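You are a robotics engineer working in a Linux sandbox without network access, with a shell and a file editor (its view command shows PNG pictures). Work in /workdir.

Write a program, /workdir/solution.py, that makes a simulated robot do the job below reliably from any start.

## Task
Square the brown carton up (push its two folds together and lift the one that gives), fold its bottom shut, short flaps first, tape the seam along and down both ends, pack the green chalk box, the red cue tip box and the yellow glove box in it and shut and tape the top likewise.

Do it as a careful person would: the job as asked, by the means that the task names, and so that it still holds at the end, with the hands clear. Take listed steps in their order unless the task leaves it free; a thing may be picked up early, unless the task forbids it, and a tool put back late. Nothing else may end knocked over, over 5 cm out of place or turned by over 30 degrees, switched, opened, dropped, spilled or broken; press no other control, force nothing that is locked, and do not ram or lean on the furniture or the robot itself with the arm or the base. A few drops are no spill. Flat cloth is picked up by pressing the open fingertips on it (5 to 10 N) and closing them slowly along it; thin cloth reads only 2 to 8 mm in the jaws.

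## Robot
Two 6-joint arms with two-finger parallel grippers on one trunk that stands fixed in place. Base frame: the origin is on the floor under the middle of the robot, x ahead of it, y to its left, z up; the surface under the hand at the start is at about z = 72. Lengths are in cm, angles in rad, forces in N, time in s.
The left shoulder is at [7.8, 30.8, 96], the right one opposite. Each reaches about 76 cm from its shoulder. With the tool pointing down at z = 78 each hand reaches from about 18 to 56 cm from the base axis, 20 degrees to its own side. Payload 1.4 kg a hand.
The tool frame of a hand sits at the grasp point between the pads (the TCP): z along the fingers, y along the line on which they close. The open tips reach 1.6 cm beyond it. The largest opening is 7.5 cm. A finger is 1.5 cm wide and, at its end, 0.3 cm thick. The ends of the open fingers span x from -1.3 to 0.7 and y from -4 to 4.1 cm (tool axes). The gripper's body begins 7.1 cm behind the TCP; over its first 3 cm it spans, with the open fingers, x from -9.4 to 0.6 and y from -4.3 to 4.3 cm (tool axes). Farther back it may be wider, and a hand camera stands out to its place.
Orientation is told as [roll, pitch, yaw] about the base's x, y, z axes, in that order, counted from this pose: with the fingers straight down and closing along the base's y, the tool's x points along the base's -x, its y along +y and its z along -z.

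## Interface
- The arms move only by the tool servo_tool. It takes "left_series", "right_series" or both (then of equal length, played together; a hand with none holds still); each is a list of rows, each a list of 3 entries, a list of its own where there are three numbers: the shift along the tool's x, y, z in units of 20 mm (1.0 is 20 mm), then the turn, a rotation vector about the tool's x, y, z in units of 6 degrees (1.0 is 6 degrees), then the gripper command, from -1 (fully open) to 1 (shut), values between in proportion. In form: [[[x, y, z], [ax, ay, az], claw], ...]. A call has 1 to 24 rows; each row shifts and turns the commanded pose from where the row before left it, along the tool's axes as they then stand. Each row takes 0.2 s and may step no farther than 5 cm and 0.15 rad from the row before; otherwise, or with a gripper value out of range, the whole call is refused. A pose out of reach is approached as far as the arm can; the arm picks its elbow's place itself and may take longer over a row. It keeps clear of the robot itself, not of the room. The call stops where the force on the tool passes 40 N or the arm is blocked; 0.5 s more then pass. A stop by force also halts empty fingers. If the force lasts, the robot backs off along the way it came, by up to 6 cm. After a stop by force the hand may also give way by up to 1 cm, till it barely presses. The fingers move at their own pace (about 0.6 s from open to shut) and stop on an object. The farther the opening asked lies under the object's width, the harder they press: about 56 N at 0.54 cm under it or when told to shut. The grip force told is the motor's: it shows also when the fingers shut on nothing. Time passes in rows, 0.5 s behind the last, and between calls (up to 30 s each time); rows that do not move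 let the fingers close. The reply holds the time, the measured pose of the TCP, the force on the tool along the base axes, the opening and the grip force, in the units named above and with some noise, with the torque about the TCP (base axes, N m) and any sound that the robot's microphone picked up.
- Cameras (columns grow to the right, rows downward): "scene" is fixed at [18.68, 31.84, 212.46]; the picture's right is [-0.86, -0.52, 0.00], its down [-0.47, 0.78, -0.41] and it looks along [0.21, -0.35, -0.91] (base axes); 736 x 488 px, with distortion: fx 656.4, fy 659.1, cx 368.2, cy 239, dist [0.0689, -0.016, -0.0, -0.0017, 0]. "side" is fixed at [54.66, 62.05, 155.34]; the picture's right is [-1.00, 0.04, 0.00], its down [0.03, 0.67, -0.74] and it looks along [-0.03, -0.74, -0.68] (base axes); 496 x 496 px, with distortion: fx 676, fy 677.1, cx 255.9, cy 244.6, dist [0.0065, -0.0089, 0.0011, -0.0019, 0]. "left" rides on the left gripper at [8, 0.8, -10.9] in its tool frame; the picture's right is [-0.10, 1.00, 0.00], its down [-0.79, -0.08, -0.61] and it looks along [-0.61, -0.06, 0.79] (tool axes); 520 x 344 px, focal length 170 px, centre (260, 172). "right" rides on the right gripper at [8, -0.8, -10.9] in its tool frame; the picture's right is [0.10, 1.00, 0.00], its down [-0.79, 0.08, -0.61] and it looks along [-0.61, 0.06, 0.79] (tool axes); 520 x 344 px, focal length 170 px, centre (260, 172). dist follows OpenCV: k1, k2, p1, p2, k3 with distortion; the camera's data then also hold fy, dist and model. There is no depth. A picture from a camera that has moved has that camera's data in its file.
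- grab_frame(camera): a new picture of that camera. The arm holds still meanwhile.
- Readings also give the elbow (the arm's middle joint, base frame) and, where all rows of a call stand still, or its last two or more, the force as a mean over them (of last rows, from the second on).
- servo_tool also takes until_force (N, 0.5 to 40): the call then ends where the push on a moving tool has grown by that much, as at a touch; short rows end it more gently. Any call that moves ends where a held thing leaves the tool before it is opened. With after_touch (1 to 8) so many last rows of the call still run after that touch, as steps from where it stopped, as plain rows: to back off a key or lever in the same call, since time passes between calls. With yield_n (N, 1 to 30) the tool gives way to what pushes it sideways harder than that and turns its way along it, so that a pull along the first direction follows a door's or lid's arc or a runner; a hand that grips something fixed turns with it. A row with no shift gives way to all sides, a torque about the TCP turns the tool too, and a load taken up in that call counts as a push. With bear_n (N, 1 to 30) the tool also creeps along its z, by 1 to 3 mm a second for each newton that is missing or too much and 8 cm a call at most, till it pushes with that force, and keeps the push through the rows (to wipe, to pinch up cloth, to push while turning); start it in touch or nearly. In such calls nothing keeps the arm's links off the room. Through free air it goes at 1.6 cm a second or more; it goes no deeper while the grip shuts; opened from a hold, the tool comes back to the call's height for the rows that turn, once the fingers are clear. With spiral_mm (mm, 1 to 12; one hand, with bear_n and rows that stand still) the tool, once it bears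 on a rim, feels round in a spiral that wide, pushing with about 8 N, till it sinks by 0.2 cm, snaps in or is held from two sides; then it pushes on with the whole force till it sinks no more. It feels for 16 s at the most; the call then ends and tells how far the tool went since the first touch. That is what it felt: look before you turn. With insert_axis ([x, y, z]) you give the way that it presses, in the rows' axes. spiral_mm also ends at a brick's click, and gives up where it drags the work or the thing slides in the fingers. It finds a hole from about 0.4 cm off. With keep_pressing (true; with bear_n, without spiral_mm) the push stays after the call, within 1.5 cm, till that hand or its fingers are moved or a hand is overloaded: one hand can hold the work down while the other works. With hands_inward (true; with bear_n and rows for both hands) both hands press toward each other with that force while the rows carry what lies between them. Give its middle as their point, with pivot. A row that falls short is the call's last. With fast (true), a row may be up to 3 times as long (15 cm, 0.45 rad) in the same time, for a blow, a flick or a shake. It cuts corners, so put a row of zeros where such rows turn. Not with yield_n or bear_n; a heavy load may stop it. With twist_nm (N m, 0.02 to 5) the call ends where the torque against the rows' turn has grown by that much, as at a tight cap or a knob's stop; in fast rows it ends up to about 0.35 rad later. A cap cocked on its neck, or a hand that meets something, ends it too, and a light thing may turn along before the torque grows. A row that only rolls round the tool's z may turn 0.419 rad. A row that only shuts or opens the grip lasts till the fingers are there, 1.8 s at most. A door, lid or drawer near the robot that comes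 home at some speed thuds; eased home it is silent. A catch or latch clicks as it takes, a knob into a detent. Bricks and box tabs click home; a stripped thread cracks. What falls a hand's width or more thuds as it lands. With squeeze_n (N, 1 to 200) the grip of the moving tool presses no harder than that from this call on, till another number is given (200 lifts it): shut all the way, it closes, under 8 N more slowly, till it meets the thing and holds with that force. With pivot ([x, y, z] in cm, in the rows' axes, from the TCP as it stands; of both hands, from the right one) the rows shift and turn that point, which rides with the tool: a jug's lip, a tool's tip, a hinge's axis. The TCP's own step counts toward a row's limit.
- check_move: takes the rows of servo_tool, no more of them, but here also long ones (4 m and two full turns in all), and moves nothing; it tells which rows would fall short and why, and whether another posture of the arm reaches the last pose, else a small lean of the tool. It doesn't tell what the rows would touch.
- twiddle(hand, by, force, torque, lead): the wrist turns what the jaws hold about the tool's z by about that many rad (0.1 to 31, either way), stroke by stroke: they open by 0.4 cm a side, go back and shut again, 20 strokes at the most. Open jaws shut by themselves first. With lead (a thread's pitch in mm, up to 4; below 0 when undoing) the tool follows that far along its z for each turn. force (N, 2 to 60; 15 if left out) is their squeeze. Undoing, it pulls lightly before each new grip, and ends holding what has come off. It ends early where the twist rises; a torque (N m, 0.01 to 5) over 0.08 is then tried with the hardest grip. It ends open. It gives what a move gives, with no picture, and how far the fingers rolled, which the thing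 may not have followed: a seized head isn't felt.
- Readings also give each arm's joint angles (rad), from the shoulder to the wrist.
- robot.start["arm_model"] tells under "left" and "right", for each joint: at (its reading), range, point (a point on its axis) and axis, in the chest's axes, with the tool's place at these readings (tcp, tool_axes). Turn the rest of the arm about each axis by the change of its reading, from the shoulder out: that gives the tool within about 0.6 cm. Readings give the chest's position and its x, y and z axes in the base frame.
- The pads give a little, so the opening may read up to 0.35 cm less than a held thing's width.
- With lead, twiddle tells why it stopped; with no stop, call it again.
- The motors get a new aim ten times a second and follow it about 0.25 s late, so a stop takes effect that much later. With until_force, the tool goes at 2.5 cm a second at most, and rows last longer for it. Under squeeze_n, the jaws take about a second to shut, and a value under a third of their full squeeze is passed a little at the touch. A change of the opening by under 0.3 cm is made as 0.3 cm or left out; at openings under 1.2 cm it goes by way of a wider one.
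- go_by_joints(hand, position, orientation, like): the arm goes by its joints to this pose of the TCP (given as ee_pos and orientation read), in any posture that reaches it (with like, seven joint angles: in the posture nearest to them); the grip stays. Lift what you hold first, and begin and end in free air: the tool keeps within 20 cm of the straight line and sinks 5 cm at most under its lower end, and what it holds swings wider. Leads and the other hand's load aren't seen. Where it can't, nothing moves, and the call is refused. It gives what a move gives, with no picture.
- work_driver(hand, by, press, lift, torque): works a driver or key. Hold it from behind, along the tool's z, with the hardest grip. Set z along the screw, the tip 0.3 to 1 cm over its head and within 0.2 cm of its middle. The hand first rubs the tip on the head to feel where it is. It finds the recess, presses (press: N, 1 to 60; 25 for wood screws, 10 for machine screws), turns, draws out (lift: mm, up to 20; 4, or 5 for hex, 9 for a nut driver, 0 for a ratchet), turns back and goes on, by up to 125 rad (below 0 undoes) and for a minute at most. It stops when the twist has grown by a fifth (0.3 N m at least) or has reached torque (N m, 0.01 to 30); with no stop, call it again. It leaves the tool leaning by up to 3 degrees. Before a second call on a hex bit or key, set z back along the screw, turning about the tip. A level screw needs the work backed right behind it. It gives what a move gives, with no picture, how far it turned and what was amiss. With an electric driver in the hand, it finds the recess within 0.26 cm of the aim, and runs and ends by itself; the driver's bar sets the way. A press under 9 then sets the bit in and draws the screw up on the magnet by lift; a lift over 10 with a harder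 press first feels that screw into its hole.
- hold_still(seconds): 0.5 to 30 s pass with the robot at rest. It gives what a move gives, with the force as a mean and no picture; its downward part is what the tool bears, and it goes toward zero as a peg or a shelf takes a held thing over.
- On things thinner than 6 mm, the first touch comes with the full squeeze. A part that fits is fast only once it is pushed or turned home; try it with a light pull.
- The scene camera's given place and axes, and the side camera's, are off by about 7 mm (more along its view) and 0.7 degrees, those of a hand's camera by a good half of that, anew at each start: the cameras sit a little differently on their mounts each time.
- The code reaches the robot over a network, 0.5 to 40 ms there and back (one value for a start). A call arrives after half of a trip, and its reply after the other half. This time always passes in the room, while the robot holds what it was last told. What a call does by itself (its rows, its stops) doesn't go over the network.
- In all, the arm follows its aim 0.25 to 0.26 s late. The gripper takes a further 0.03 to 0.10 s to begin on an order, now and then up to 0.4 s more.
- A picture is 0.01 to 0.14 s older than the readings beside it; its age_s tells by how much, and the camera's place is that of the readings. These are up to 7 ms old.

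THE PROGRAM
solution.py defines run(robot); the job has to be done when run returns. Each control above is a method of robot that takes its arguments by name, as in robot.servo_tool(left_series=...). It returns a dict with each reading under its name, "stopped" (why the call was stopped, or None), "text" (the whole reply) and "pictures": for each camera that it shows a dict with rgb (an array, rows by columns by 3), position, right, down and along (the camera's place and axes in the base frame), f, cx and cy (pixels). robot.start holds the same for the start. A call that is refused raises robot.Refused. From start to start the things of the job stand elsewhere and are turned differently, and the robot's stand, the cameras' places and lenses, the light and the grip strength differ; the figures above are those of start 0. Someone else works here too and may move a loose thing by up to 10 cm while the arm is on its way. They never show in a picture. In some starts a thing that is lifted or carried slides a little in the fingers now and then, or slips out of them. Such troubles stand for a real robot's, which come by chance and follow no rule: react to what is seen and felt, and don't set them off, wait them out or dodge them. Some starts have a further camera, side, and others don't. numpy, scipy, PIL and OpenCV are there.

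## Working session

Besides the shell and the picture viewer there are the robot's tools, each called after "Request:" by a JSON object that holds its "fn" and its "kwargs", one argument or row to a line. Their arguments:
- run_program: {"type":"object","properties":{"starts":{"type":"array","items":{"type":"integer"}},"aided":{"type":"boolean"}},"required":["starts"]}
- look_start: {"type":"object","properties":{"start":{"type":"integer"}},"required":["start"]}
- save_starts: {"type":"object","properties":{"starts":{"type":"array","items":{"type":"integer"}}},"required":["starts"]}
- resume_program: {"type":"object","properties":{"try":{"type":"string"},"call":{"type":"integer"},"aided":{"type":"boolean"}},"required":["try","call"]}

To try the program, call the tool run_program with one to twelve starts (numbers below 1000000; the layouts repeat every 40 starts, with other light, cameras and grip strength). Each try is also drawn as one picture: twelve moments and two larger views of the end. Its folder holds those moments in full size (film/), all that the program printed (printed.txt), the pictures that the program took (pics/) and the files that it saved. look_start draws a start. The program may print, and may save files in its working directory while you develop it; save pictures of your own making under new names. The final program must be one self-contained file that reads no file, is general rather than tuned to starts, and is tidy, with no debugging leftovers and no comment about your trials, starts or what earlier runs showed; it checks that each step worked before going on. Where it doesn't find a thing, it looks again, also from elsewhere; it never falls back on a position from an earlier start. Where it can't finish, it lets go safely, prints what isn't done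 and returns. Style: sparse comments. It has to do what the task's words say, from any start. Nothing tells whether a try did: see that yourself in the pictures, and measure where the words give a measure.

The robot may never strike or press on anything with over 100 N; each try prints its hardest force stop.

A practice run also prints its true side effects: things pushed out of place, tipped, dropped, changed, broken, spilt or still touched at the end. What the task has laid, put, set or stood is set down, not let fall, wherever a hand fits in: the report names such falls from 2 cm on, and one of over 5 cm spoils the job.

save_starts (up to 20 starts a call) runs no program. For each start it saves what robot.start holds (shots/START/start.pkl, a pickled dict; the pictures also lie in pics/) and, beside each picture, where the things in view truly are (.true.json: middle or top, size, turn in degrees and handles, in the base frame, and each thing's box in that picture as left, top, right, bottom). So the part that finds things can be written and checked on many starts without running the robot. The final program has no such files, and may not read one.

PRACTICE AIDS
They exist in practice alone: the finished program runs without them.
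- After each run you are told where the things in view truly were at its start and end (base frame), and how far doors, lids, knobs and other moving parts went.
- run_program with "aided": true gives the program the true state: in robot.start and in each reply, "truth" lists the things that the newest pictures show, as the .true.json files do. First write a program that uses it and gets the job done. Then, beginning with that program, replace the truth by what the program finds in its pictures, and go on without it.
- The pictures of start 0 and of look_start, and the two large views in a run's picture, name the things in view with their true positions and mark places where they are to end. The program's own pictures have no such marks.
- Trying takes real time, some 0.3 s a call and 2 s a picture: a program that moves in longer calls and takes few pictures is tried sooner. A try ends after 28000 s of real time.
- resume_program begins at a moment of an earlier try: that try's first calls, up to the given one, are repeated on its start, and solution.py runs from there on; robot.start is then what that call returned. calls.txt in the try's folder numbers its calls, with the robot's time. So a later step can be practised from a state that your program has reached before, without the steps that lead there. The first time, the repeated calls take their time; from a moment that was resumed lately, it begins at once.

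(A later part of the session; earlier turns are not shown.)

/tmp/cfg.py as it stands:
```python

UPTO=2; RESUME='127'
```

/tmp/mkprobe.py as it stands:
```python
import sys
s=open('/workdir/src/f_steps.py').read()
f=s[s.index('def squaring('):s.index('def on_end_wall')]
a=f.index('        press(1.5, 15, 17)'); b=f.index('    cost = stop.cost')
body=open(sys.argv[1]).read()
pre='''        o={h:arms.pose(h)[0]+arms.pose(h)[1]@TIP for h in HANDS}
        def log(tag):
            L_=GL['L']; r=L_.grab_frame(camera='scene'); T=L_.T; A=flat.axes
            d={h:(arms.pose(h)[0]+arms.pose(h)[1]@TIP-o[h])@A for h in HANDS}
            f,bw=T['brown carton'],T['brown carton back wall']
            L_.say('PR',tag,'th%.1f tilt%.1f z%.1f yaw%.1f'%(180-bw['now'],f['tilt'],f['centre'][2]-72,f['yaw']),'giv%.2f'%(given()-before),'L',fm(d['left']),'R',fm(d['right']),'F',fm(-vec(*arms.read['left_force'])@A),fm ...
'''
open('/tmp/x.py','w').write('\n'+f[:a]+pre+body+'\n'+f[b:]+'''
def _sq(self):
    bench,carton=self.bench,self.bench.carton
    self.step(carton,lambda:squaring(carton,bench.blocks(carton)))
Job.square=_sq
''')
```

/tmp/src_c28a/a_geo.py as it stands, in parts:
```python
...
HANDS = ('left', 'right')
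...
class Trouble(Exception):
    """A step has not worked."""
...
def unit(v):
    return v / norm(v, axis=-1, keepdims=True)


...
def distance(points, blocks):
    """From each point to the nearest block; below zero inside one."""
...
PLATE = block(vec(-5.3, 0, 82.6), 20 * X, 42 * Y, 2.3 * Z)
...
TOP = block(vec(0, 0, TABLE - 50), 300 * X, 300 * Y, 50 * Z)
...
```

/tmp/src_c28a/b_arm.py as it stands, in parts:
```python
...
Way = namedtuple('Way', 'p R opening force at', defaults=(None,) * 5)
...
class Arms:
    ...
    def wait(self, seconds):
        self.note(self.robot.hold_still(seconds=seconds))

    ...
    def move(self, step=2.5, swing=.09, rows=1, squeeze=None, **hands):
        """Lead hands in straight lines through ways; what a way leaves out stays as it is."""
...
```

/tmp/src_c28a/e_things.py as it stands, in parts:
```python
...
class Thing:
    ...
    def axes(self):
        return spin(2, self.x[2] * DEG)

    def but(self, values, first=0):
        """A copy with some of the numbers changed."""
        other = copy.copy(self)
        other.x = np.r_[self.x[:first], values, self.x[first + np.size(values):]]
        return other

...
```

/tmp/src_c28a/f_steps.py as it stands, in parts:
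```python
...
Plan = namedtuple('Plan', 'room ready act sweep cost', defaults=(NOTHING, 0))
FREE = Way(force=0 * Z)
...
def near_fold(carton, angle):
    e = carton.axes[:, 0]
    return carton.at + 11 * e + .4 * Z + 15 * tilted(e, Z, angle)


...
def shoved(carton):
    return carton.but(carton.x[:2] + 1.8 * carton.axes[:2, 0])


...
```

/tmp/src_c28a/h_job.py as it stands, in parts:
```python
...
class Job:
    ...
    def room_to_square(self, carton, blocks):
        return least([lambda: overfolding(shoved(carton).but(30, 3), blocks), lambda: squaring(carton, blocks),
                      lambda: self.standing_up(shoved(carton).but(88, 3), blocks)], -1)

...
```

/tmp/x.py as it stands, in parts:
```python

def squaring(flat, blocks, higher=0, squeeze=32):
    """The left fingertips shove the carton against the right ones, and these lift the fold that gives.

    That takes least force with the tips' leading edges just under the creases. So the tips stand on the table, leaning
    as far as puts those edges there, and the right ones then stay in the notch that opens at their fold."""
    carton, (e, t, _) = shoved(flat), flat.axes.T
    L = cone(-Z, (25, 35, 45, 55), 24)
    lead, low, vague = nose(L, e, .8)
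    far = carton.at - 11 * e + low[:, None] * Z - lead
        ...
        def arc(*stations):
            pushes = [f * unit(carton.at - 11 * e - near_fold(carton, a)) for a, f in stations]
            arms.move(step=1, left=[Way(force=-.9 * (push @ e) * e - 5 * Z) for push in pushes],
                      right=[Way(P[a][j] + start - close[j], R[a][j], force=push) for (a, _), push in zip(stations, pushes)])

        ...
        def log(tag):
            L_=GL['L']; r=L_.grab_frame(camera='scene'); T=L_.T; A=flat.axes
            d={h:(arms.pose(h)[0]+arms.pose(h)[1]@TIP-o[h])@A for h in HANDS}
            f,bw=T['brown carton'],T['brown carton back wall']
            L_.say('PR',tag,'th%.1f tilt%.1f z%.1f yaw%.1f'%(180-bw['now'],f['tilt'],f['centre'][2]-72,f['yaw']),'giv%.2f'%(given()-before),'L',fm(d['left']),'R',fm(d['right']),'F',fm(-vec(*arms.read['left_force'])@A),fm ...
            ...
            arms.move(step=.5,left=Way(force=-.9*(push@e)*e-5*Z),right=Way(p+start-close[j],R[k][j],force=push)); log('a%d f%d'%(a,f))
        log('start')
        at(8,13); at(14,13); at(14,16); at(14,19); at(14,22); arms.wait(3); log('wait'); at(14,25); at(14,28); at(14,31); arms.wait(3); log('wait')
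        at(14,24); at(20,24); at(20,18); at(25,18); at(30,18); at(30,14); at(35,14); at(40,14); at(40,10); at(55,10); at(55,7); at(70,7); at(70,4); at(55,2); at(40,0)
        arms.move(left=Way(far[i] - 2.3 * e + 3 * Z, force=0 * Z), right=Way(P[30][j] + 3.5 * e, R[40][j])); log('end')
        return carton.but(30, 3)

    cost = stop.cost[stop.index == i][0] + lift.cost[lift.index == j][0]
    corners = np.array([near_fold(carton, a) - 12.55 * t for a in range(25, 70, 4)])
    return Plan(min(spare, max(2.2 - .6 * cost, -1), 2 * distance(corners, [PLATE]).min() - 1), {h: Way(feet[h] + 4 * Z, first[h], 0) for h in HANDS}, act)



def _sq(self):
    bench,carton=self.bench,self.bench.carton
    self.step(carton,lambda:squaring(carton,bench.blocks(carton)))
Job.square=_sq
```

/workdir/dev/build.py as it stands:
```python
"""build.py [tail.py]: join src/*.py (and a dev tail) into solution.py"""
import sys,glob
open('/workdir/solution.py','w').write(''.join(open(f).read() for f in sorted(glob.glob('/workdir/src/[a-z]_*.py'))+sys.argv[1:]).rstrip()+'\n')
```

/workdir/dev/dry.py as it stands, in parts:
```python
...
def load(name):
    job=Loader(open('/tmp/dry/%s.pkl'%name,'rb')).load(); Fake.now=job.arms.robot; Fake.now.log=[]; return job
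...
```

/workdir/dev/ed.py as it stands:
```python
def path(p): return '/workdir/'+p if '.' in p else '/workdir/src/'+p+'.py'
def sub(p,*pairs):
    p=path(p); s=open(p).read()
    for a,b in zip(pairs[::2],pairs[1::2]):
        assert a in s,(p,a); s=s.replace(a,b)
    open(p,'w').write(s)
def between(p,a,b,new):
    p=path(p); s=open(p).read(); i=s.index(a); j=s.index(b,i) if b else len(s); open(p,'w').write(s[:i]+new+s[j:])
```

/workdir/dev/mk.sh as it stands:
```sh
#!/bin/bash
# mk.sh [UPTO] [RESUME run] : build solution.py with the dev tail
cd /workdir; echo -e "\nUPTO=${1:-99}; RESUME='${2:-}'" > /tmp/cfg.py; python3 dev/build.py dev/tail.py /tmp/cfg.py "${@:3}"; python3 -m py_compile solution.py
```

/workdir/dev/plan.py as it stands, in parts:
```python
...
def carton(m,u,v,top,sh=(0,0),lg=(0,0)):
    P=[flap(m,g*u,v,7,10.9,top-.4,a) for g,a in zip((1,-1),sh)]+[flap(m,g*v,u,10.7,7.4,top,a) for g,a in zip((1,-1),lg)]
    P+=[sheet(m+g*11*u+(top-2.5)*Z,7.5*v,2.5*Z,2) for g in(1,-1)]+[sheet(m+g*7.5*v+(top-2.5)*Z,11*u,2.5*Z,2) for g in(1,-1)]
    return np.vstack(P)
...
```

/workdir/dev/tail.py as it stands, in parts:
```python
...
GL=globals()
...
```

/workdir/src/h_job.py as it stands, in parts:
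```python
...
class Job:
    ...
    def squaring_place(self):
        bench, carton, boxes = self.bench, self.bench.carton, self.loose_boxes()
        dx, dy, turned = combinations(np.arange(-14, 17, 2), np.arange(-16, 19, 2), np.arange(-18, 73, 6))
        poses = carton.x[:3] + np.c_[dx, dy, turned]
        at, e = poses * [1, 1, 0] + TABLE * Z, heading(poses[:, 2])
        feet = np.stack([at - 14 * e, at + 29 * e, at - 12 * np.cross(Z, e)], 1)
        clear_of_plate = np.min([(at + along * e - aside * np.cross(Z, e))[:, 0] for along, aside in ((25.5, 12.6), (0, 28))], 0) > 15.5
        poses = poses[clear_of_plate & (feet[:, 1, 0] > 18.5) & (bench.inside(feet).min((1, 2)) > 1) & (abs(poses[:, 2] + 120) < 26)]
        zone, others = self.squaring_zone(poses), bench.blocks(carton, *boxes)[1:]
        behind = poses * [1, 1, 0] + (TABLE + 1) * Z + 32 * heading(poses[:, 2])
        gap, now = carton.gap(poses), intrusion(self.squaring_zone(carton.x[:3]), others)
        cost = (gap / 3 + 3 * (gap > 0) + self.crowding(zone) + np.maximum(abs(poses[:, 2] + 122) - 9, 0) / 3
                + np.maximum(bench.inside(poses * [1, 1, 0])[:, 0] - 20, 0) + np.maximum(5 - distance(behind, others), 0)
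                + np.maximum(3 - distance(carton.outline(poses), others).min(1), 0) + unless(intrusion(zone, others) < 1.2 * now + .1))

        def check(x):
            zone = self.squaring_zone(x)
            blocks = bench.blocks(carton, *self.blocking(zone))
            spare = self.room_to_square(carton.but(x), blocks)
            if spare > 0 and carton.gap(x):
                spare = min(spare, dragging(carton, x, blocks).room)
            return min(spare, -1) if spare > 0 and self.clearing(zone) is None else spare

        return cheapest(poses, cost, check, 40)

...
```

```bash
cd /workdir && cat src/g_bench.py | sed -n 1,240p; cat dev/dry.py | head -70
```

```text
# ---------------------------------------------------------------- keeping track of the table

# Joint angles from which the hand cameras see the table from many sides; the last ones are the arms' rest.
TOUR = {'left': vec([.21, -.35, 2.18, .69, .85, -1.83], [.31, .71, .62, 1.42, .96, -1.59], [.74, -.03, 1.65, 1.06, 1.61, -1.8],
                    [1.1, -.55, 2.46, .4, 2.14, -1.68], [.4, -.05, 1.74, .76, 1.26, .23], [.51, .72, .58, 1.35, 1.24, -.08],
                    [.12, .48, 1.13, 1.41, .8, 1.74], [.33, -.47, 2.37, .36, 1.07, 1.66], [1.04, -.6, 2.5, .19, 1.72, 1.39],
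                    [.15, .28, 1.3, 1.18, 1.33, -.3], [.05, 0, 1.65, 1.15, 1, -.2]),
        'right': vec([.19, -.09, 1.63, 1.09, 1.33, -.15], [1.05, -.56, 2.17, .99, 2.1, -.2], [.95, -.4, 1.98, 1.4, 2.12, 1.71],
                     [.1, .23, 1.27, 1.41, 1.56, 1.88], [-.56, -.05, 1.85, 1.32, .7, 1.82], [-.6, -.2, 1.7, 1.5, 1.6, 1.5],
                     [-.5, .05, 1.45, 1.5, 1.6, -1.5], [.13, .43, 1.09, 1.36, 1.5, -1.88], [.71, -.46, 2.12, .91, 1.95, -1.86],
                     [-.57, -.5, 2.1, 1.19, .88, -1.77], [-.35, -.1, 1.72, 1.35, .95, -.7])}
UNSEEN = block(vec(70, 0, 85), 55 * X, 150 * Y, 13 * Z)
EYE, GAZES = vec(8, 0, -10.9), unit(vec([-.22, 0, 1], [-.25, .85, 1], [-.25, -.85, 1]))


class Bench:
    """What lies where."""

    def __init__(self, arms):
        self.arms, self.eyes, self.white = arms, Eyes(arms), {}
        self.carton, self.gun, self.boxes = Lying([0, 0, -135, 2]), Gun([0, 0, -45]), [Box(paint) for paint in BOXES]
        self.fixed, self.loose, self.sights = [TOP, UNSEEN], [], []
        self.scene = vec(*arms.robot.start['pictures']['scene']['position'])

    def blocks(self, *without):
        without += tuple(load.thing for load in self.arms.load.values())
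        return self.fixed + [grown(b, .6) for thing in self.loose if thing not in without and not thing.floor for b in thing.blocks()]

    def inside(self, points):
        """How far points lie from the table's front edge and from its left one."""
        return (points - self.corner) @ self.inward.T

    def safe(self, points):
        return self.inside(points).min((-1, -2)) + 2

    def go(self, h, goal):
        """Take a hand somewhere; tells whether the other one had to give way."""
        try:
            return self.arms.travel(h, goal, self.blocks())
        except NoWay:
            self.arms.travel(OTHER[h], TOUR[OTHER[h]][-1], self.blocks())
            self.arms.travel(h, goal, self.blocks())
            return True

    def set_down(self, h, way=None):
        """Set down what a hand holds, by default where it was taken."""
        arms, load = self.arms, self.arms.load[h]
        way = way or load.origin
        self.go(h, Way(way.p + 7 * Z, way.R))
        arms.move(step=1.5, **{h: Way(way.p + 1.5 * Z)})
        arms.move(step=.4, **{h: Way(way.p - .3 * Z)})
        arms.load[h], load.thing.x = EMPTY, load.thing.carried(load.origin, *way[:2])
        arms.move(rows=2, **{h: Way()})
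        arms.grip(h, way.opening)
        arms.move(**{h: Way(way.p + 7 * Z)})

    def tour(self):
        arms, views = self.arms, []
        for h in HANDS:
            p = arms.goal(h)[0]
            arms.move(**{h: Way(vec(*p[:2], max(p[2], 103.5)) + 3 * unit((BASE[h] - p) * [1, 1, 0]))})
        for h in HANDS:
            arms.travel(h, TOUR[h][-1], [UNSEEN])
        for h in HANDS:
            for angles in TOUR[h]:
                arms.travel(h, angles, [UNSEEN])
                views.append(self.eyes.shoot(h))
        return views + [self.eyes.shoot('scene')]

    def survey(self):
        views = self.tour()
        points = self.eyes.calibrate(views)
        for camera in (*HANDS, 'scene'):
            plain = np.vstack([cv2.remap(view.rgb, np.float32(view.project(GRID[25:55, 50:90])), None, 1).reshape(-1, 3)
                               for view in views if view.camera == camera]).astype(float)
            self.white[camera] = np.median(plain[(plain.min(1) > 70) & (plain.max(1) < 1.3 * plain.min(1))], 0)
        sights = [Sight(view, self.white[view.camera]) for view in views]
        self.corner, away = table_corner(sights)
        self.furnish(away, leaflet(points))
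        back, along = np.moveaxis(self.inside(GRID), -1, 0)
        table = (back > 0) & (back < 42) & (along > 0)
        for thing, where in ((self.carton, along < 60), *((box, along < 35) for box in self.boxes),
                             (self.gun, (along > 45) & (GRID[..., 1] < -20) & (GRID[..., 0] > 7))):
            self.find(thing, sights, table & where)
            self.loose.append(thing)
        self.fence()

    def furnish(self, away, tent):
        """Beyond the table's left edge there is a rail, and at its back the leaflet."""
        along = np.cross(away, Z)
        self.inward = np.array([away, along])
        self.fixed = [TOP, block(self.corner + 30 * away - 30.5 * along, 90 * away, 30 * along, 9 * Z)] + (
            tent or [block(self.corner + 50 * away + 40 * along, 12 * away, 30 * along, 27 * Z)])

    def fence(self):
        """What lies beyond the gun is not part of the job."""
        away, along = self.inward
        self.fixed.append(block(self.corner + 40 * away + (self.inside(self.gun.at)[1] + 47) * along, 40 * away, 30 * along, 7 * Z))

    def search(self, thing, sights, where):
        blocks = self.blocks(thing)[1:]
        votes = np.where(where, heat(sights, thing.paint, thing.height, blocks), np.float32(-1))
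        plain, keen = peak(votes, thing.across), peak(np.maximum(votes, 0), thing.across)
        return max((self.search_at(thing, sights, at, blocks) for at in [plain, keen][:1 + (norm(plain - keen) > 5)]),
                   key=lambda found: found.score)

    def search_at(self, thing, sights, at, blocks):
        sights = sorted(sights, key=lambda sight: -sight.shows(at + thing.height * Z, thing.across / 2))[:6]
        tries = [fit(sights, thing.shape, [*(at - thing.ahead * heading(yaw))[:2], yaw, *thing.x[3:]],
                     thing.roaming * vec(*thing.spread), blocks, 10) for yaw in thing.x[2] + vec(*thing.turns)]
        return fit(sights, thing.shape, max(tries, key=lambda found: found.score).x, thing.spread, blocks)

    def find(self, thing, sights, where):
        found = self.search(thing, sights, where)
        if found.fill > thing.least and found.seen > 1.5:
            thing.x = found.x
        else:
            thing.x[:2] = found.x[:2]
            if self.look(thing, 2.5) > 2:
                self.look(thing, 2.5)

    def behold(self):
        self.sights = [Sight(self.eyes.shoot(camera), self.white[camera]) for camera in (*HANDS, 'scene')]
        return self.sights

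    def glance(self, thing, doubt=1, around=False, earlier=()):
        """Find a thing anew from where the hands are; gives how far off it was, or None if it is not seen well."""
        sights = [*earlier, *self.behold()]
        found = fit(sights, thing.shape, thing.x, doubt * vec(*thing.spread), self.blocks(thing)[1:])
        if around and (found.fill < thing.least + .15 or thing.gap(found.x) > 3):
            other = self.search(thing, sights, norm(GRID - thing.at - thing.ahead * thing.axes[:, 0], axis=-1) < 16)
            found = other if other.score > found.score + 3 else found
        if around and isinstance(thing, Box):
            other = fit(sights, thing.tipped().shape, found.x, 1.5 * vec(*thing.spread), self.blocks(thing)[1:])
            if other.score > 1.08 * found.score > 0:
                thing.size, found = thing.tipped().size, other
        trusted = (1.2, 3, np.inf)[around + int(found.seen > 1.2)]
        if found.fill < thing.least or found.seen < .5 or thing.gap(found.x) > trusted:
            return None
        off, thing.x = thing.gap(found.x), found.x
        return off

    def slip(self):
        """How far the roller of the held gun is from where it should be, in the gun's axes."""
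        def shape(x):
            Q = axes @ spin(1, x[:, 3] * DEG)
            return {'roll': (p + x[:, :3] @ axes.T)[:, None, None] + (GUN_PAINTS['roll'] - HOLD[0]) @ np.swapaxes(Q, 1, 2)[:, None]}

        (p, R), load = self.arms.pose('right'), self.arms.load['right']
        axes, sights = R @ HOLD[1].T, [Sight(self.eyes.shoot(h), self.white[h], False) for h in HANDS]
        found = fit(sights, shape, np.zeros(4), (.5, .3, 1, 2))
        if found.fill < .4 or self.arms.width('right') < 1.2:
            raise Trouble('the gun is not in the fingers as it was taken')
        off = found.x[:3] + (spin(1, found.x[3] * DEG) - np.eye(3)) @ (ROLLER - HOLD[0])
        if norm(off) > 2.2:
            self.arms.load['right'] = load._replace(origin=load.origin._replace(p=load.origin.p - self.gun.axes @ found.x[:3]))
            raise Trouble('the gun has slid in the fingers')
        return off

    def tape_seen(self, carton):
        """What the last pictures say for tape (up to 1) or against it: at four spots of the seam, and down the two ends."""
        u, v, top = carton.side(0)[0], carton.side(2)[0], carton.at + carton.top * Z
        spots = [(top + along * u, Z) for along in (-8.5, -3, 3, 8.5)] + [(top + 11.4 * out - 1.8 * Z, out) for out in (u, -u)]
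        votes = [[cv2.remap(sight.map('tape'), np.float32([sight.view.project(spot + np.outer((-1, 0, 1), v))]), None, 1).mean()
                  for sight in self.sights if unit(sight.view.C - spot) @ out > .2] for spot, out in spots]
        return vec(*(max(filter(None, row), default=0) for row in votes))

    def watch(self, h, thing, avoid=NOTHING, variant=0, ends=False):
        """Take a hand to where its camera sees a thing and the scene camera still does; it peers under the plate sideways."""
        arms, point = self.arms, thing.at + thing.height * Z + thing.ahead * thing.axes[:, 0]
        spots, now = thing.outline() + thing.height / 2 * Z, place(*arms.goal(h), EYE[None])
        under = distance(spots, [UNDER_PLATE]).min() < 0
        R = cone(-Z, (0, 15, 30, 45, 60), 12 if under else 8)
        i, j, far = combinations(range(len(R)), range(3 if under else 1), vec(20, 27, 36))
        R, gaze = R[i], apply(R[i], GAZES[j])
        eye = point - (far + thing.across)[:, None] * gaze
        P, rays = eye - R @ EYE, (spots - eye[:, None]) @ R
        missed = (abs(np.arctan2(-rays[..., 0], rays[..., 2]) / DEG - 11) > 17).mean(1)
        shaded = (distance(np.linspace(spots, eye[:, None], 20), [PLATE]).min(0) < .5).mean(1)
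        cost = (3 * (1 - gaze @ unit(heading(SIDE[h] * (70 + 40 * variant)) - 1.3 * Z)) + 4 * missed + 32 * shaded ** 2
                + .2 * norm(joints(h, P, R)[0] - arms.aim[h], axis=1) + (far > 30) / 2 + np.maximum(SIDE[h] * P[:, 1], 0) / 12
                + abs(variant) * np.maximum(3 - norm(eye - now, axis=1) / 4, 0))
        if ends:
            out = -SIDE[h] * thing.side(0)[0]
            cost += 25 * np.maximum(.45 - unit(eye - point - 11.4 * out) @ out, 0)
        load, blocks = arms.load[h], [grown(b, 1.5) for b in self.blocks()] + [PLATE, grown(TOP, 7)]
        options = rate(h, [Stage(P, R, blocks, 7.5, 0 * Z, load.balls)], cost, 200)
        hulls, line = options.hulls[0], unit(self.scene - point)
        aside = (norm(np.cross(hulls[..., :3] - point, line), axis=-1) - hulls[..., 3]).min(1)
        spare = np.minimum(options.room, apart(hulls, np.vstack([arms.hull(OTHER[h]), avoid])) - 3.5)
        best = (1.5 * worth(spare) - options.cost + .15 * np.minimum(aside, thing.across)).argmax()
        i = options.index[best]
        goal = Way(P[i], R[i], None if load.weight else 7.5) if spare[best] > 0 else TOUR[h][-1]
        self.go(h, goal)

    def look(self, thing, doubt=1.5, ends=False):
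        """Look at a thing with all cameras, and again from elsewhere if it is not seen well."""
        earlier = []
        for variant in (0, -1, 1):
            for h in HANDS:
                try:
                    self.watch(h, thing, variant=variant, ends=ends)
                except Trouble:
                    self.arms.let_go()
            off = self.glance(thing, doubt, True, earlier)
            if off is not None:
                return off
            earlier += self.sights
        raise Trouble(f'the {thing.name} is not to be seen')

    def adopt(self, carton):
        self.loose[self.loose.index(self.carton)] = self.carton = carton

    def seek(self, *states):
        """The carton as it would lie in each of these states, the likeliest first; the hands keep high above it."""
        for h in HANDS:
            self.arms.travel(h, TOUR[h][-1], self.blocks() + [UNSEEN])
        sights, where, fits = self.behold(), norm(GRID - self.carton.at, axis=-1) < 30, []
        for state in states:
            self.adopt(state)
            fits.append(self.search(state, sights, where))
        return [states[i].but(fits[i].x) for i in np.argsort([-found.score for found in fits])]

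    def identify(self, *states):
        """Find out in which of these states the carton is; the first one is expected.

        It has the same outline either way up, and only the tape tells which it is."""
        self.adopt(states[0])
        for h in HANDS:
            with suppress(Trouble):
                self.watch(h, self.carton)
        seen = self.glance(self.carton, 2, True) is not None
        fits = [fit(self.sights, state.shape, state.x, 3 * vec(*state.spread), self.blocks(self.carton)[1:]) for state in states]
        best = np.argmax([found.score + (300 * self.tape_seen(state.but(found.x))[:4].mean() if state.taped else 0)
                          for state, found in zip(states, fits)])
        if best or not seen:
            self.adopt(states[best].but(fits[best].x))
            self.look(self.carton, 2)
"""dry.py starts...: the job on a kinematic robot; perception returns what the steps expect"""
import sys,time,traceback,os; sys.path.insert(0,'/workdir/dev')
os.environ['OMP_NUM_THREADS']=os.environ['OPENBLAS_NUM_THREADS']='1'
from rlog import src
import util,numpy as np,pickle
G=src(); globals().update(G)
class Fake:
    class Refused(Exception): pass
    def __init__(s,n):
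        st,s.T=util.load(n); s.start=st; s.t=0; s.calls=0; s.warn={}; s.tag=''; s.sq={h:0 for h in HANDS}
        s.q={h:np.delete(st[h+'_joint angles'],2) for h in HANDS}; s.c={h:chain(h,s.q[h])[:2] for h in HANDS}; s.o={h:7.5 for h in HANDS}
    def read(s):
        r=dict(t=round(s.t,1),stopped=None,text='')
        for h in HANDS:
            a=s.job.arms; r.update({h+'_joint angles':np.insert(s.q[h],2,0),h+'_opening':s.o[h]})
        return r
    def servo_tool(s,left_series=None,right_series=None,**k):
        S={h:v for h,v in (('left',left_series),('right',right_series)) if v}; s.calls+=1
        for i in range(len(next(iter(S.values())))):
            for h,v in S.items():
                d,a,c=map(np.array,v[i]); p,R=s.c[h]
                assert norm(d)*2<5 and norm(a)*6*DEG<.15,('row too long',h,i,d,a)
                s.c[h]=(p+R@d*2,R@Rotation.from_rotvec(a*6*DEG).as_matrix()); s.o[h]=float((1-c)*3.75); s.q[h],m=joints(h,*s.c[h])
                s.sq[h]=k.get('squeeze_n',s.sq[h] if s.o[h]==0 else 0)
                if s.o[h]==0 and s.sq[h] in (15,200): s.o[h]=5 if s.sq[h]==15 else 2
                for n,x in (('limit',10*m+.1),('guard',guard(h,s.q[h],s.o[h])+.5)):
                    if x<0: key=s.tag+' '+h[0]+n; s.warn[key]=min(s.warn.get(key,0),round(float(x),1))
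            x=apart(*[hull(chain(h,s.q[h])) for h in HANDS]); s.t+=.2
            if x<-1 and os.environ.get('TB'): print(round(x,1),[(f.name,f.lineno) for f in traceback.extract_stack()[-6:-1]],s.q)
            if x<.3: key=s.tag+' arms'; s.warn[key]=min(s.warn.get(key,9),round(float(x),1))
        s.t+=.5; return s.read()
    def hold_still(s,seconds): s.t+=seconds; return s.read()
class Stuck(Exception): pass
def say(*a):
    if os.environ.get('TB'): traceback.print_exc(limit=-3)
    r=Fake.now; r.log.append('!'+str(a[-1])[-14:].replace(' ','_'))
    if sum(x[0]=='!' for x in r.log)==1: save(r.job,'%d_first'%r.n)
    if sum(x==r.log[-1] for x in r.log[-7:])>=3: raise Stuck(a[-1])
G['print']=say
class Saver(pickle.Pickler):
    def persistent_id(s,o):
        if isinstance(o,type) and (G.get(o.__name__) is o and o.__module__ in('builtins',Job.__module__) and o.__name__ not in dir(__builtins__) or o is Fake): return o.__name__
class Loader(pickle.Unpickler):
    def persistent_load(s,k): return globals()[k]
def save(job,name):
    os.makedirs('/tmp/dry',exist_ok=True)
    with open('/tmp/dry/%s.pkl'%name,'wb') as f: Saver(f).dump(job)
Job.troubles=0
def load(name):
    job=Loader(open('/tmp/dry/%s.pkl'%name,'rb')).load(); Fake.now=job.arms.robot; Fake.now.log=[]; return job
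Arms.angles=lambda s,h: s.aim[h] if h in s.aim else np.delete(s.read[h+'_joint angles'],2)
Arms.reset=lambda s,h,f=Arms.reset:(f(s,h),s.unsure.update({h:False}))
edges=pickle.load(open('/workdir/dev/edges.pkl','rb')); edges[38]=vec(48,34,72),heading(-45)
def survey(b):
    r=b.arms.robot; T=r.T; c,e,t=util.flat(T); b.carton.x=vec(*c[:2],bearing(e),2); g=T['red tape gun']
    b.gun.x=vec(*(vec(*g['centre'])+spin(2,g['yaw']*DEG)@[3.75,.85,0])[:2],g['yaw'])
    for box in b.boxes: o=[v for k,v in T.items() if k.startswith(box.paint) and k.endswith('box')][0]; box.x=vec(*o['centre'][:2],o['yaw'])
    for h in HANDS: b.arms.glide(**{h:[TOUR[h][-1]]})
    b.corner,away=edges[r.n]; L=T.get('carton leaflet'); tent=[]
    L=L or dict(yaw=-135,centre=b.corner+57*away+38*np.cross(away,Z))
    if L:
        w=heading(L['yaw']+90); al=np.cross(Z,w); mid=vec(*L['centre'][:2],TABLE)-9.64*w; slope=13.25*Z+7.65*w; back=4*unit(np.cross(slope,al)); back*=np.sign(back@w)
        tent=[block(mid+slope+back,23*al,slope,back),block(mid+17.5*w+13.25*Z,23*al,2.5*w,13.25*Z),block(mid+20*w-56*al+13.25*Z,23*al,5*w,13.25*Z)]
    b.furnish(away,tent); b.loose=[b.carton,b.gun,*b.boxes]; b.fence()
Bench.survey=survey
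def glance(b,thing,*a): b.arms.robot.pics+=3; return 0
def identify(b,*s): b.loose[b.loose.index(b.carton)]=b.carton=s[0]; b.look(b.carton)
Bench.identify=identify; Bench.seek=lambda b,*s:s
Bench.slip=lambda b:np.zeros(3); Arms.heard=property(lambda a:'rip snap' if sys._getframe(1).f_code.co_name=='act' else 'rip',lambda a,x:None)
Bench.glance=glance; Bench.tape_seen=lambda b,c:np.ones(6)
```

```bash
cd /workdir && cat > /tmp/e1.py <<'E'
from ed import *
sub('f_steps','''    corners = np.array([near_fold(carton, a) - 12.55 * t for a in range(25, 70, 4)])
    return Plan(min(spare, max(2.2 - .6 * cost, -1), 2 * distance(corners, [PLATE]).min() - 1), {h: Way(feet[h] + 4 * Z, first[h], 0) for h in HANDS}, act)''',
'''    corners = np.array([near_fold(carton, a) - 12.55 * t for a in range(25, 70, 4)])
    return Plan(min(spare, max(2.2 - .6 * cost, -1), 1.5 * distance(corners, [PLATE]).min() - 3),
                {h: Way(feet[h] + 4 * Z, first[h], 0) for h in HANDS}, act)''',
'return carton.but(carton.x[:2] + 1.8 * carton.axes[:2, 0])','return carton.but(carton.x[:2] + 1.8 * carton.axes[:2, 0])')
sub('h_job',"for along, aside in ((25.5, 12.6), (0, 28))], 0) > 15.5","for along, aside in ((27.5, 12.6), (0, 28))], 0) > 15.5")
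E
dev/py /tmp/e1.py; cat > /tmp/body2.py <<'E'
        def at(a, f):
            p=np.array([np.interp(a,list(P),[P[k][j][n] for k in P]) for n in range(3)])
            push=f*unit(carton.at - 11 * e - near_fold(carton, a)); k=min(P,key=lambda k:abs(k-a))
            arms.move(step=.7,left=Way(force=-.9*(push@e)*e-5*Z),right=Way(p+start-close[j],R[k][j],force=push)); log('a%d f%d'%(a,f))
            return 180-GL['L'].T['brown carton back wall']['now']
        for f in (13,17,22,27,32):
            if at(11,f)>4.5: break
        else:
            arms.move(step=1, left=[Way(), FREE], right=[Way(start + .5 * Z, first['right'], force=-10 * e), FREE])
            raise Trouble('the folds do not give')
        at(14,13); at(20,12); at(30,10); at(40,9); at(55,8); at(70,7); at(82,5)
        arms.wait(3)
        arc((70, 2), (55, 1), (40, 0))
        arms.move(left=Way(far[i] - 2.3 * e + 3 * Z, force=0 * Z), right=Way(P[30][j] + 3.5 * e, R[40][j])); log('end')
        return carton.but(30, 3)
E
sed -i "s/^def _sq(self):/def _sq0(self):/; s/^Job.square=_sq/pass/" /tmp/mkprobe.py; sed -i 's/squeeze=32/squeeze=32/' /tmp/mkprobe.py; python3 /tmp/mkprobe.py /tmp/body2.py && tail -8 /tmp/x.py
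cat > /tmp/q40.py <<'E'
from dry import *
import time
job=load('31_1') if os.path.exists('/tmp/dry/31_1.pkl') else None
c=job.bench.carton
for sq in (32,20):
  for yaw in (-138,-126,-114,-102):
    print('squeeze',sq,'yaw',yaw,' rows y; cols x 36..56')
    for y in range(6,-31,-4):
        print('%4d'%y,' '.join('%4.1f'%max(-1,min(job.room_to_square(c.but([x,y,yaw,2]),[TOP]) if sq==32 else squaring(c.but([x,y,yaw,2]),[TOP],0,sq).room,9)) for x in range(36,57,2)))
E
time dev/py /tmp/q40.py
```

```text
                {h: Way(feet[h] + 4 * Z, first[h], 0) for h in HANDS}, act)



def _sq0(self):
    bench,carton=self.bench,self.bench.carton
    self.step(carton,lambda:squaring(carton,bench.blocks(carton)))
pass
squeeze 32 yaw -138  rows y; cols x 36..56
   6 -1.0 -1.0 -1.0 -1.0 -0.4  1.0  0.6  0.5  0.6  0.6 -1.0
   2 -1.0 -1.0 -1.0 -1.0 -0.4  0.9  0.8  1.1  1.1  1.1 -1.0
  -2 -1.0 -1.0 -1.0 -1.0 -0.4  0.8  1.2  1.3  1.2  0.8 -1.0
  -6 -1.0 -1.0 -1.0 -1.0 -0.4  0.7  1.4  1.3  1.3 -0.0 -1.0
 -10 -1.0 -1.0 -1.0 -1.0 -0.4  0.4  1.4  1.4  1.4  0.0 -1.0
 -14 -1.0 -1.0 -1.0 -1.0 -0.4  1.3  1.5  1.4  0.2 -1.0 -1.0
 -18 -1.0 -1.0 -1.0 -1.0 -0.4  1.1  1.5  0.2 -1.0 -1.0 -1.0
 -22 -1.0 -1.0 -1.0 -1.0 -0.4  0.9  0.3 -1.0 -1.0 -1.0 -1.0
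 -26 -1.0 -1.0 -1.0 -1.0 -0.4  0.3 -1.0 -1.0 -1.0 -1.0 -1.0
 -30 -1.0 -1.0 -1.0 -1.0 -0.4 -1.0 -1.0 -1.0 -1.0 -1.0 -1.0
squeeze 32 yaw -126  rows y; cols x 36..56
   6 -1.0 -1.0 -1.0  0.0  0.8  1.2  1.0  1.7  1.7  1.5  0.8
   2 -1.0 -1.0 -1.0  0.0  0.9  1.1  1.0  1.7  1.7  1.7  1.2
  -2 -1.0 -1.0 -1.0  0.0  1.1  1.1  1.0  1.7  1.7  1.7  1.1
  -6 -1.0 -1.0 -1.0  0.0  1.0  0.9  1.0  1.7  1.7  1.7  0.5
 -10 -1.0 -1.0 -1.0  0.0  0.8  0.7  1.0  1.7  1.7  1.7  0.3
 -14 -1.0 -1.0 -1.0  0.0  0.6  0.4  1.0  1.5  1.7  0.7  0.3
 -18 -1.0 -1.0 -1.0  0.0  0.3  1.3  0.7  1.5  1.2  0.3  0.3
 -22 -1.0 -1.0 -1.0  0.0  1.0  0.9  1.0  0.5  0.3  0.3 -1.0
 -26 -1.0 -1.0 -1.0  0.0  0.9  0.9  0.8  0.3  0.3 -1.0 -1.0
 -30 -1.0 -1.0 -1.0  0.3  0.8  0.3  0.3 -1.0 -1.0 -1.0 -1.0
squeeze 32 yaw -114  rows y; cols x 36..56
   6 -1.0 -1.0 -1.0 -1.0  0.1  0.6  1.6  1.7  1.2  0.6  0.0
   2 -1.0 -1.0 -1.0 -1.0  0.6  0.5  1.2  1.7  1.4  0.8  0.2
  -2 -1.0 -1.0 -1.0 -1.0  0.5  1.1  0.6  1.5  1.1  0.8  0.4
  -6 -1.0 -1.0 -1.0 -0.3  0.5  0.4  1.0  0.8  0.4  0.6  0.4
 -10 -1.0 -1.0 -1.0 -0.3  0.2  0.6  0.8  0.6  0.5  0.3  0.2
 -14 -1.0 -1.0 -1.0 -0.8 -0.1  0.5  0.5  0.4  1.1  0.5 -0.2
 -18 -1.0 -1.0 -1.0 -1.0 -0.1  0.3  0.3  1.2  0.7  0.0 -0.5
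 -22 -1.0 -1.0 -1.0 -0.4 -0.1  0.0  0.9  0.7  0.2 -0.5 -1.0
 -26 -1.0 -1.0 -1.0 -0.4 -0.4  0.0  0.4 -0.1 -0.6 -1.0 -1.0
 -30 -1.0 -1.0 -1.0 -0.4 -0.4  0.0 -0.4 -0.8 -1.0 -1.0 -1.0
squeeze 32 yaw -102  rows y; cols x 36..56
   6 -1.0 -1.0 -1.0 -1.0 -0.5 -0.7  0.9  0.3 -0.3 -0.9 -1.0
   2 -1.0 -1.0 -1.0 -1.0 -1.0  0.1  0.5  0.4 -0.2 -0.8 -1.0
  -2 -1.0 -1.0 -1.0 -1.0 -1.0  0.1  0.4  0.5 -0.1 -0.7 -1.0
  -6 -1.0 -1.0 -1.0 -1.0 -1.0  0.0  0.4  0.4 -0.2 -0.8 -1.0
 -10 -1.0 -1.0 -1.0 -1.0 -1.0 -0.4  0.4  0.2 -0.4 -1.0 -1.0
 -14 -1.0 -1.0 -1.0 -1.0 -1.0 -0.8  0.2 -0.1 -0.7 -1.0 -1.0
 -18 -1.0 -1.0 -1.0 -1.0 -1.0 -0.8 -0.0 -0.6 -1.0 -1.0 -1.0
 -22 -1.0 -1.0 -1.0 -1.0 -1.0 -0.8 -0.6 -1.0 -1.0 -1.0 -1.0
 -26 -1.0 -1.0 -1.0 -1.0 -1.0 -0.8 -1.0 -1.0 -1.0 -1.0 -1.0
 -30 -1.0 -1.0 -1.0 -1.0 -1.0 -1.0 -1.0 -1.0 -1.0 -1.0 -1.0
squeeze 20 yaw -138  rows y; cols x 36..56
   6 -1.0 -1.0 -1.0 -1.0 -0.4  1.7  1.5  1.6  1.6  1.0 -1.0
   2 -1.0 -1.0 -1.0 -1.0 -0.4  1.7  1.5  1.6  1.6  1.1 -1.0
  -2 -1.0 -1.0 -1.0 -1.0 -0.4  1.7  1.5  1.6  1.6  0.8 -1.0
  -6 -1.0 -1.0 -1.0 -1.0 -0.4  1.7  1.6  1.6  1.6  0.4 -1.0
 -10 -1.0 -1.0 -1.0 -1.0 -0.4  1.6  1.6  1.6  1.4  0.0 -1.0
 -14 -1.0 -1.0 -1.0 -1.0 -0.4  1.5  1.6  1.6  0.5 -1.0 -1.0
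 -18 -1.0 -1.0 -1.0 -1.0 -0.4  1.5  1.6  0.5 -1.0 -1.0 -1.0
 -22 -1.0 -1.0 -1.0 -1.0 -0.4  1.6  0.5 -1.0 -1.0 -1.0 -1.0
 -26 -1.0 -1.0 -1.0 -1.0 -0.4  0.3 -1.0 -1.0 -1.0 -1.0 -1.0
 -30 -1.0 -1.0 -1.0 -1.0 -0.4 -1.0 -1.0 -1.0 -1.0 -1.0 -1.0
squeeze 20 yaw -126  rows y; cols x 36..56
   6 -1.0 -1.0 -1.0  0.0  1.5  1.5  1.5  1.7  1.7  1.5  0.8
   2 -1.0 -1.0 -1.0  0.0  1.5  1.5  1.5  1.7  1.7  1.7  1.2
  -2 -1.0 -1.0 -1.0  0.0  1.5  1.5  1.5  1.7  1.7  1.7  1.1
  -6 -1.0 -1.0 -1.0  0.0  1.5  1.5  1.5  1.7  1.7  1.7  0.5
 -10 -1.0 -1.0 -1.0  0.0  1.5  1.5  1.5  1.7  1.7  1.7  0.3
 -14 -1.0 -1.0 -1.0  0.0  1.5  1.5  1.7  1.7  1.7  0.7  0.3
 -18 -1.0 -1.0 -1.0  0.0  1.5  1.5  1.7  1.7  1.2  0.3  0.3
 -22 -1.0 -1.0 -1.0  0.0  1.5  1.7  1.7  1.3  0.3  0.3 -1.0
 -26 -1.0 -1.0 -1.0  0.0  1.7  1.7  1.0  0.3  0.3 -1.0 -1.0
 -30 -1.0 -1.0 -1.0  0.8  1.7  0.3  0.3 -1.0 -1.0 -1.0 -1.0
squeeze 20 yaw -114  rows y; cols x 36..56
   6 -1.0 -0.8  1.8  1.8  1.8  1.8  1.8  1.7  1.2  0.6  0.0
   2 -1.0 -0.8  1.8  1.8  1.8  1.8  1.8  1.8  1.4  0.8  0.2
  -2 -1.0 -0.8  1.8  1.8  1.8  1.8  1.8  1.8  1.5  0.9  0.4
  -6 -1.0 -0.8  1.8  1.8  1.8  1.8  1.8  1.8  1.6  1.0  0.4
 -10 -1.0 -0.8  1.8  1.8  1.8  1.8  1.8  1.8  1.4  0.8  0.2
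 -14 -1.0 -0.8  1.8  1.8  1.8  1.8  1.8  1.7  1.1  0.5 -0.2
 -18 -1.0 -0.8  1.8  1.8  1.8  1.8  1.8  1.2  0.7  0.0 -0.5
 -22 -1.0 -0.8  1.8  1.8  1.8  1.7  1.2  0.7  0.2 -0.5 -1.0
 -26 -1.0  0.3  1.8  1.8  1.4  1.0  0.5 -0.1 -0.6 -1.0 -1.0
 -30  0.2  1.8  1.4  1.0  0.6  0.2 -0.4 -0.8 -1.0 -1.0 -1.0
squeeze 20 yaw -102  rows y; cols x 36..56
   6  1.8  1.8  1.8  1.8  1.8  1.4  0.9  0.3 -0.3 -0.9 -1.0
   2  1.8  1.8  1.8  1.8  1.8  1.6  1.0  0.4 -0.2 -0.8 -1.0
  -2  1.8  1.8  1.8  1.8  1.8  1.7  1.1  0.5 -0.1 -0.7 -1.0
  -6  1.8  1.8  1.8  1.8  1.8  1.6  1.0  0.4 -0.2 -0.8 -1.0
 -10  1.8  1.8  1.8  1.8  1.8  1.3  0.8  0.2 -0.4 -1.0 -1.0
 -14  1.8  1.8  1.8  1.8  1.5  1.0  0.4 -0.1 -0.7 -1.0 -1.0
 -18  1.8  1.8  1.8  1.6  1.0  0.5 -0.0 -0.6 -1.0 -1.0 -1.0
 -22  1.8  1.8  1.4  0.9  0.4 -0.1 -0.6 -1.0 -1.0 -1.0 -1.0
 -26  1.6  1.1  0.6  0.2 -0.3 -0.8 -1.0 -1.0 -1.0 -1.0 -1.0
 -30  0.6  0.2 -0.2 -0.6 -1.0 -1.0 -1.0 -1.0 -1.0 -1.0 -1.0
real	3m46.807s
user	3m46.710s
sys	0m0.076s
```

```bash
cd /workdir && dev/mk.sh 2 "" /tmp/x.py && grep -c "def squaring(" solution.py
```

```text
2
```

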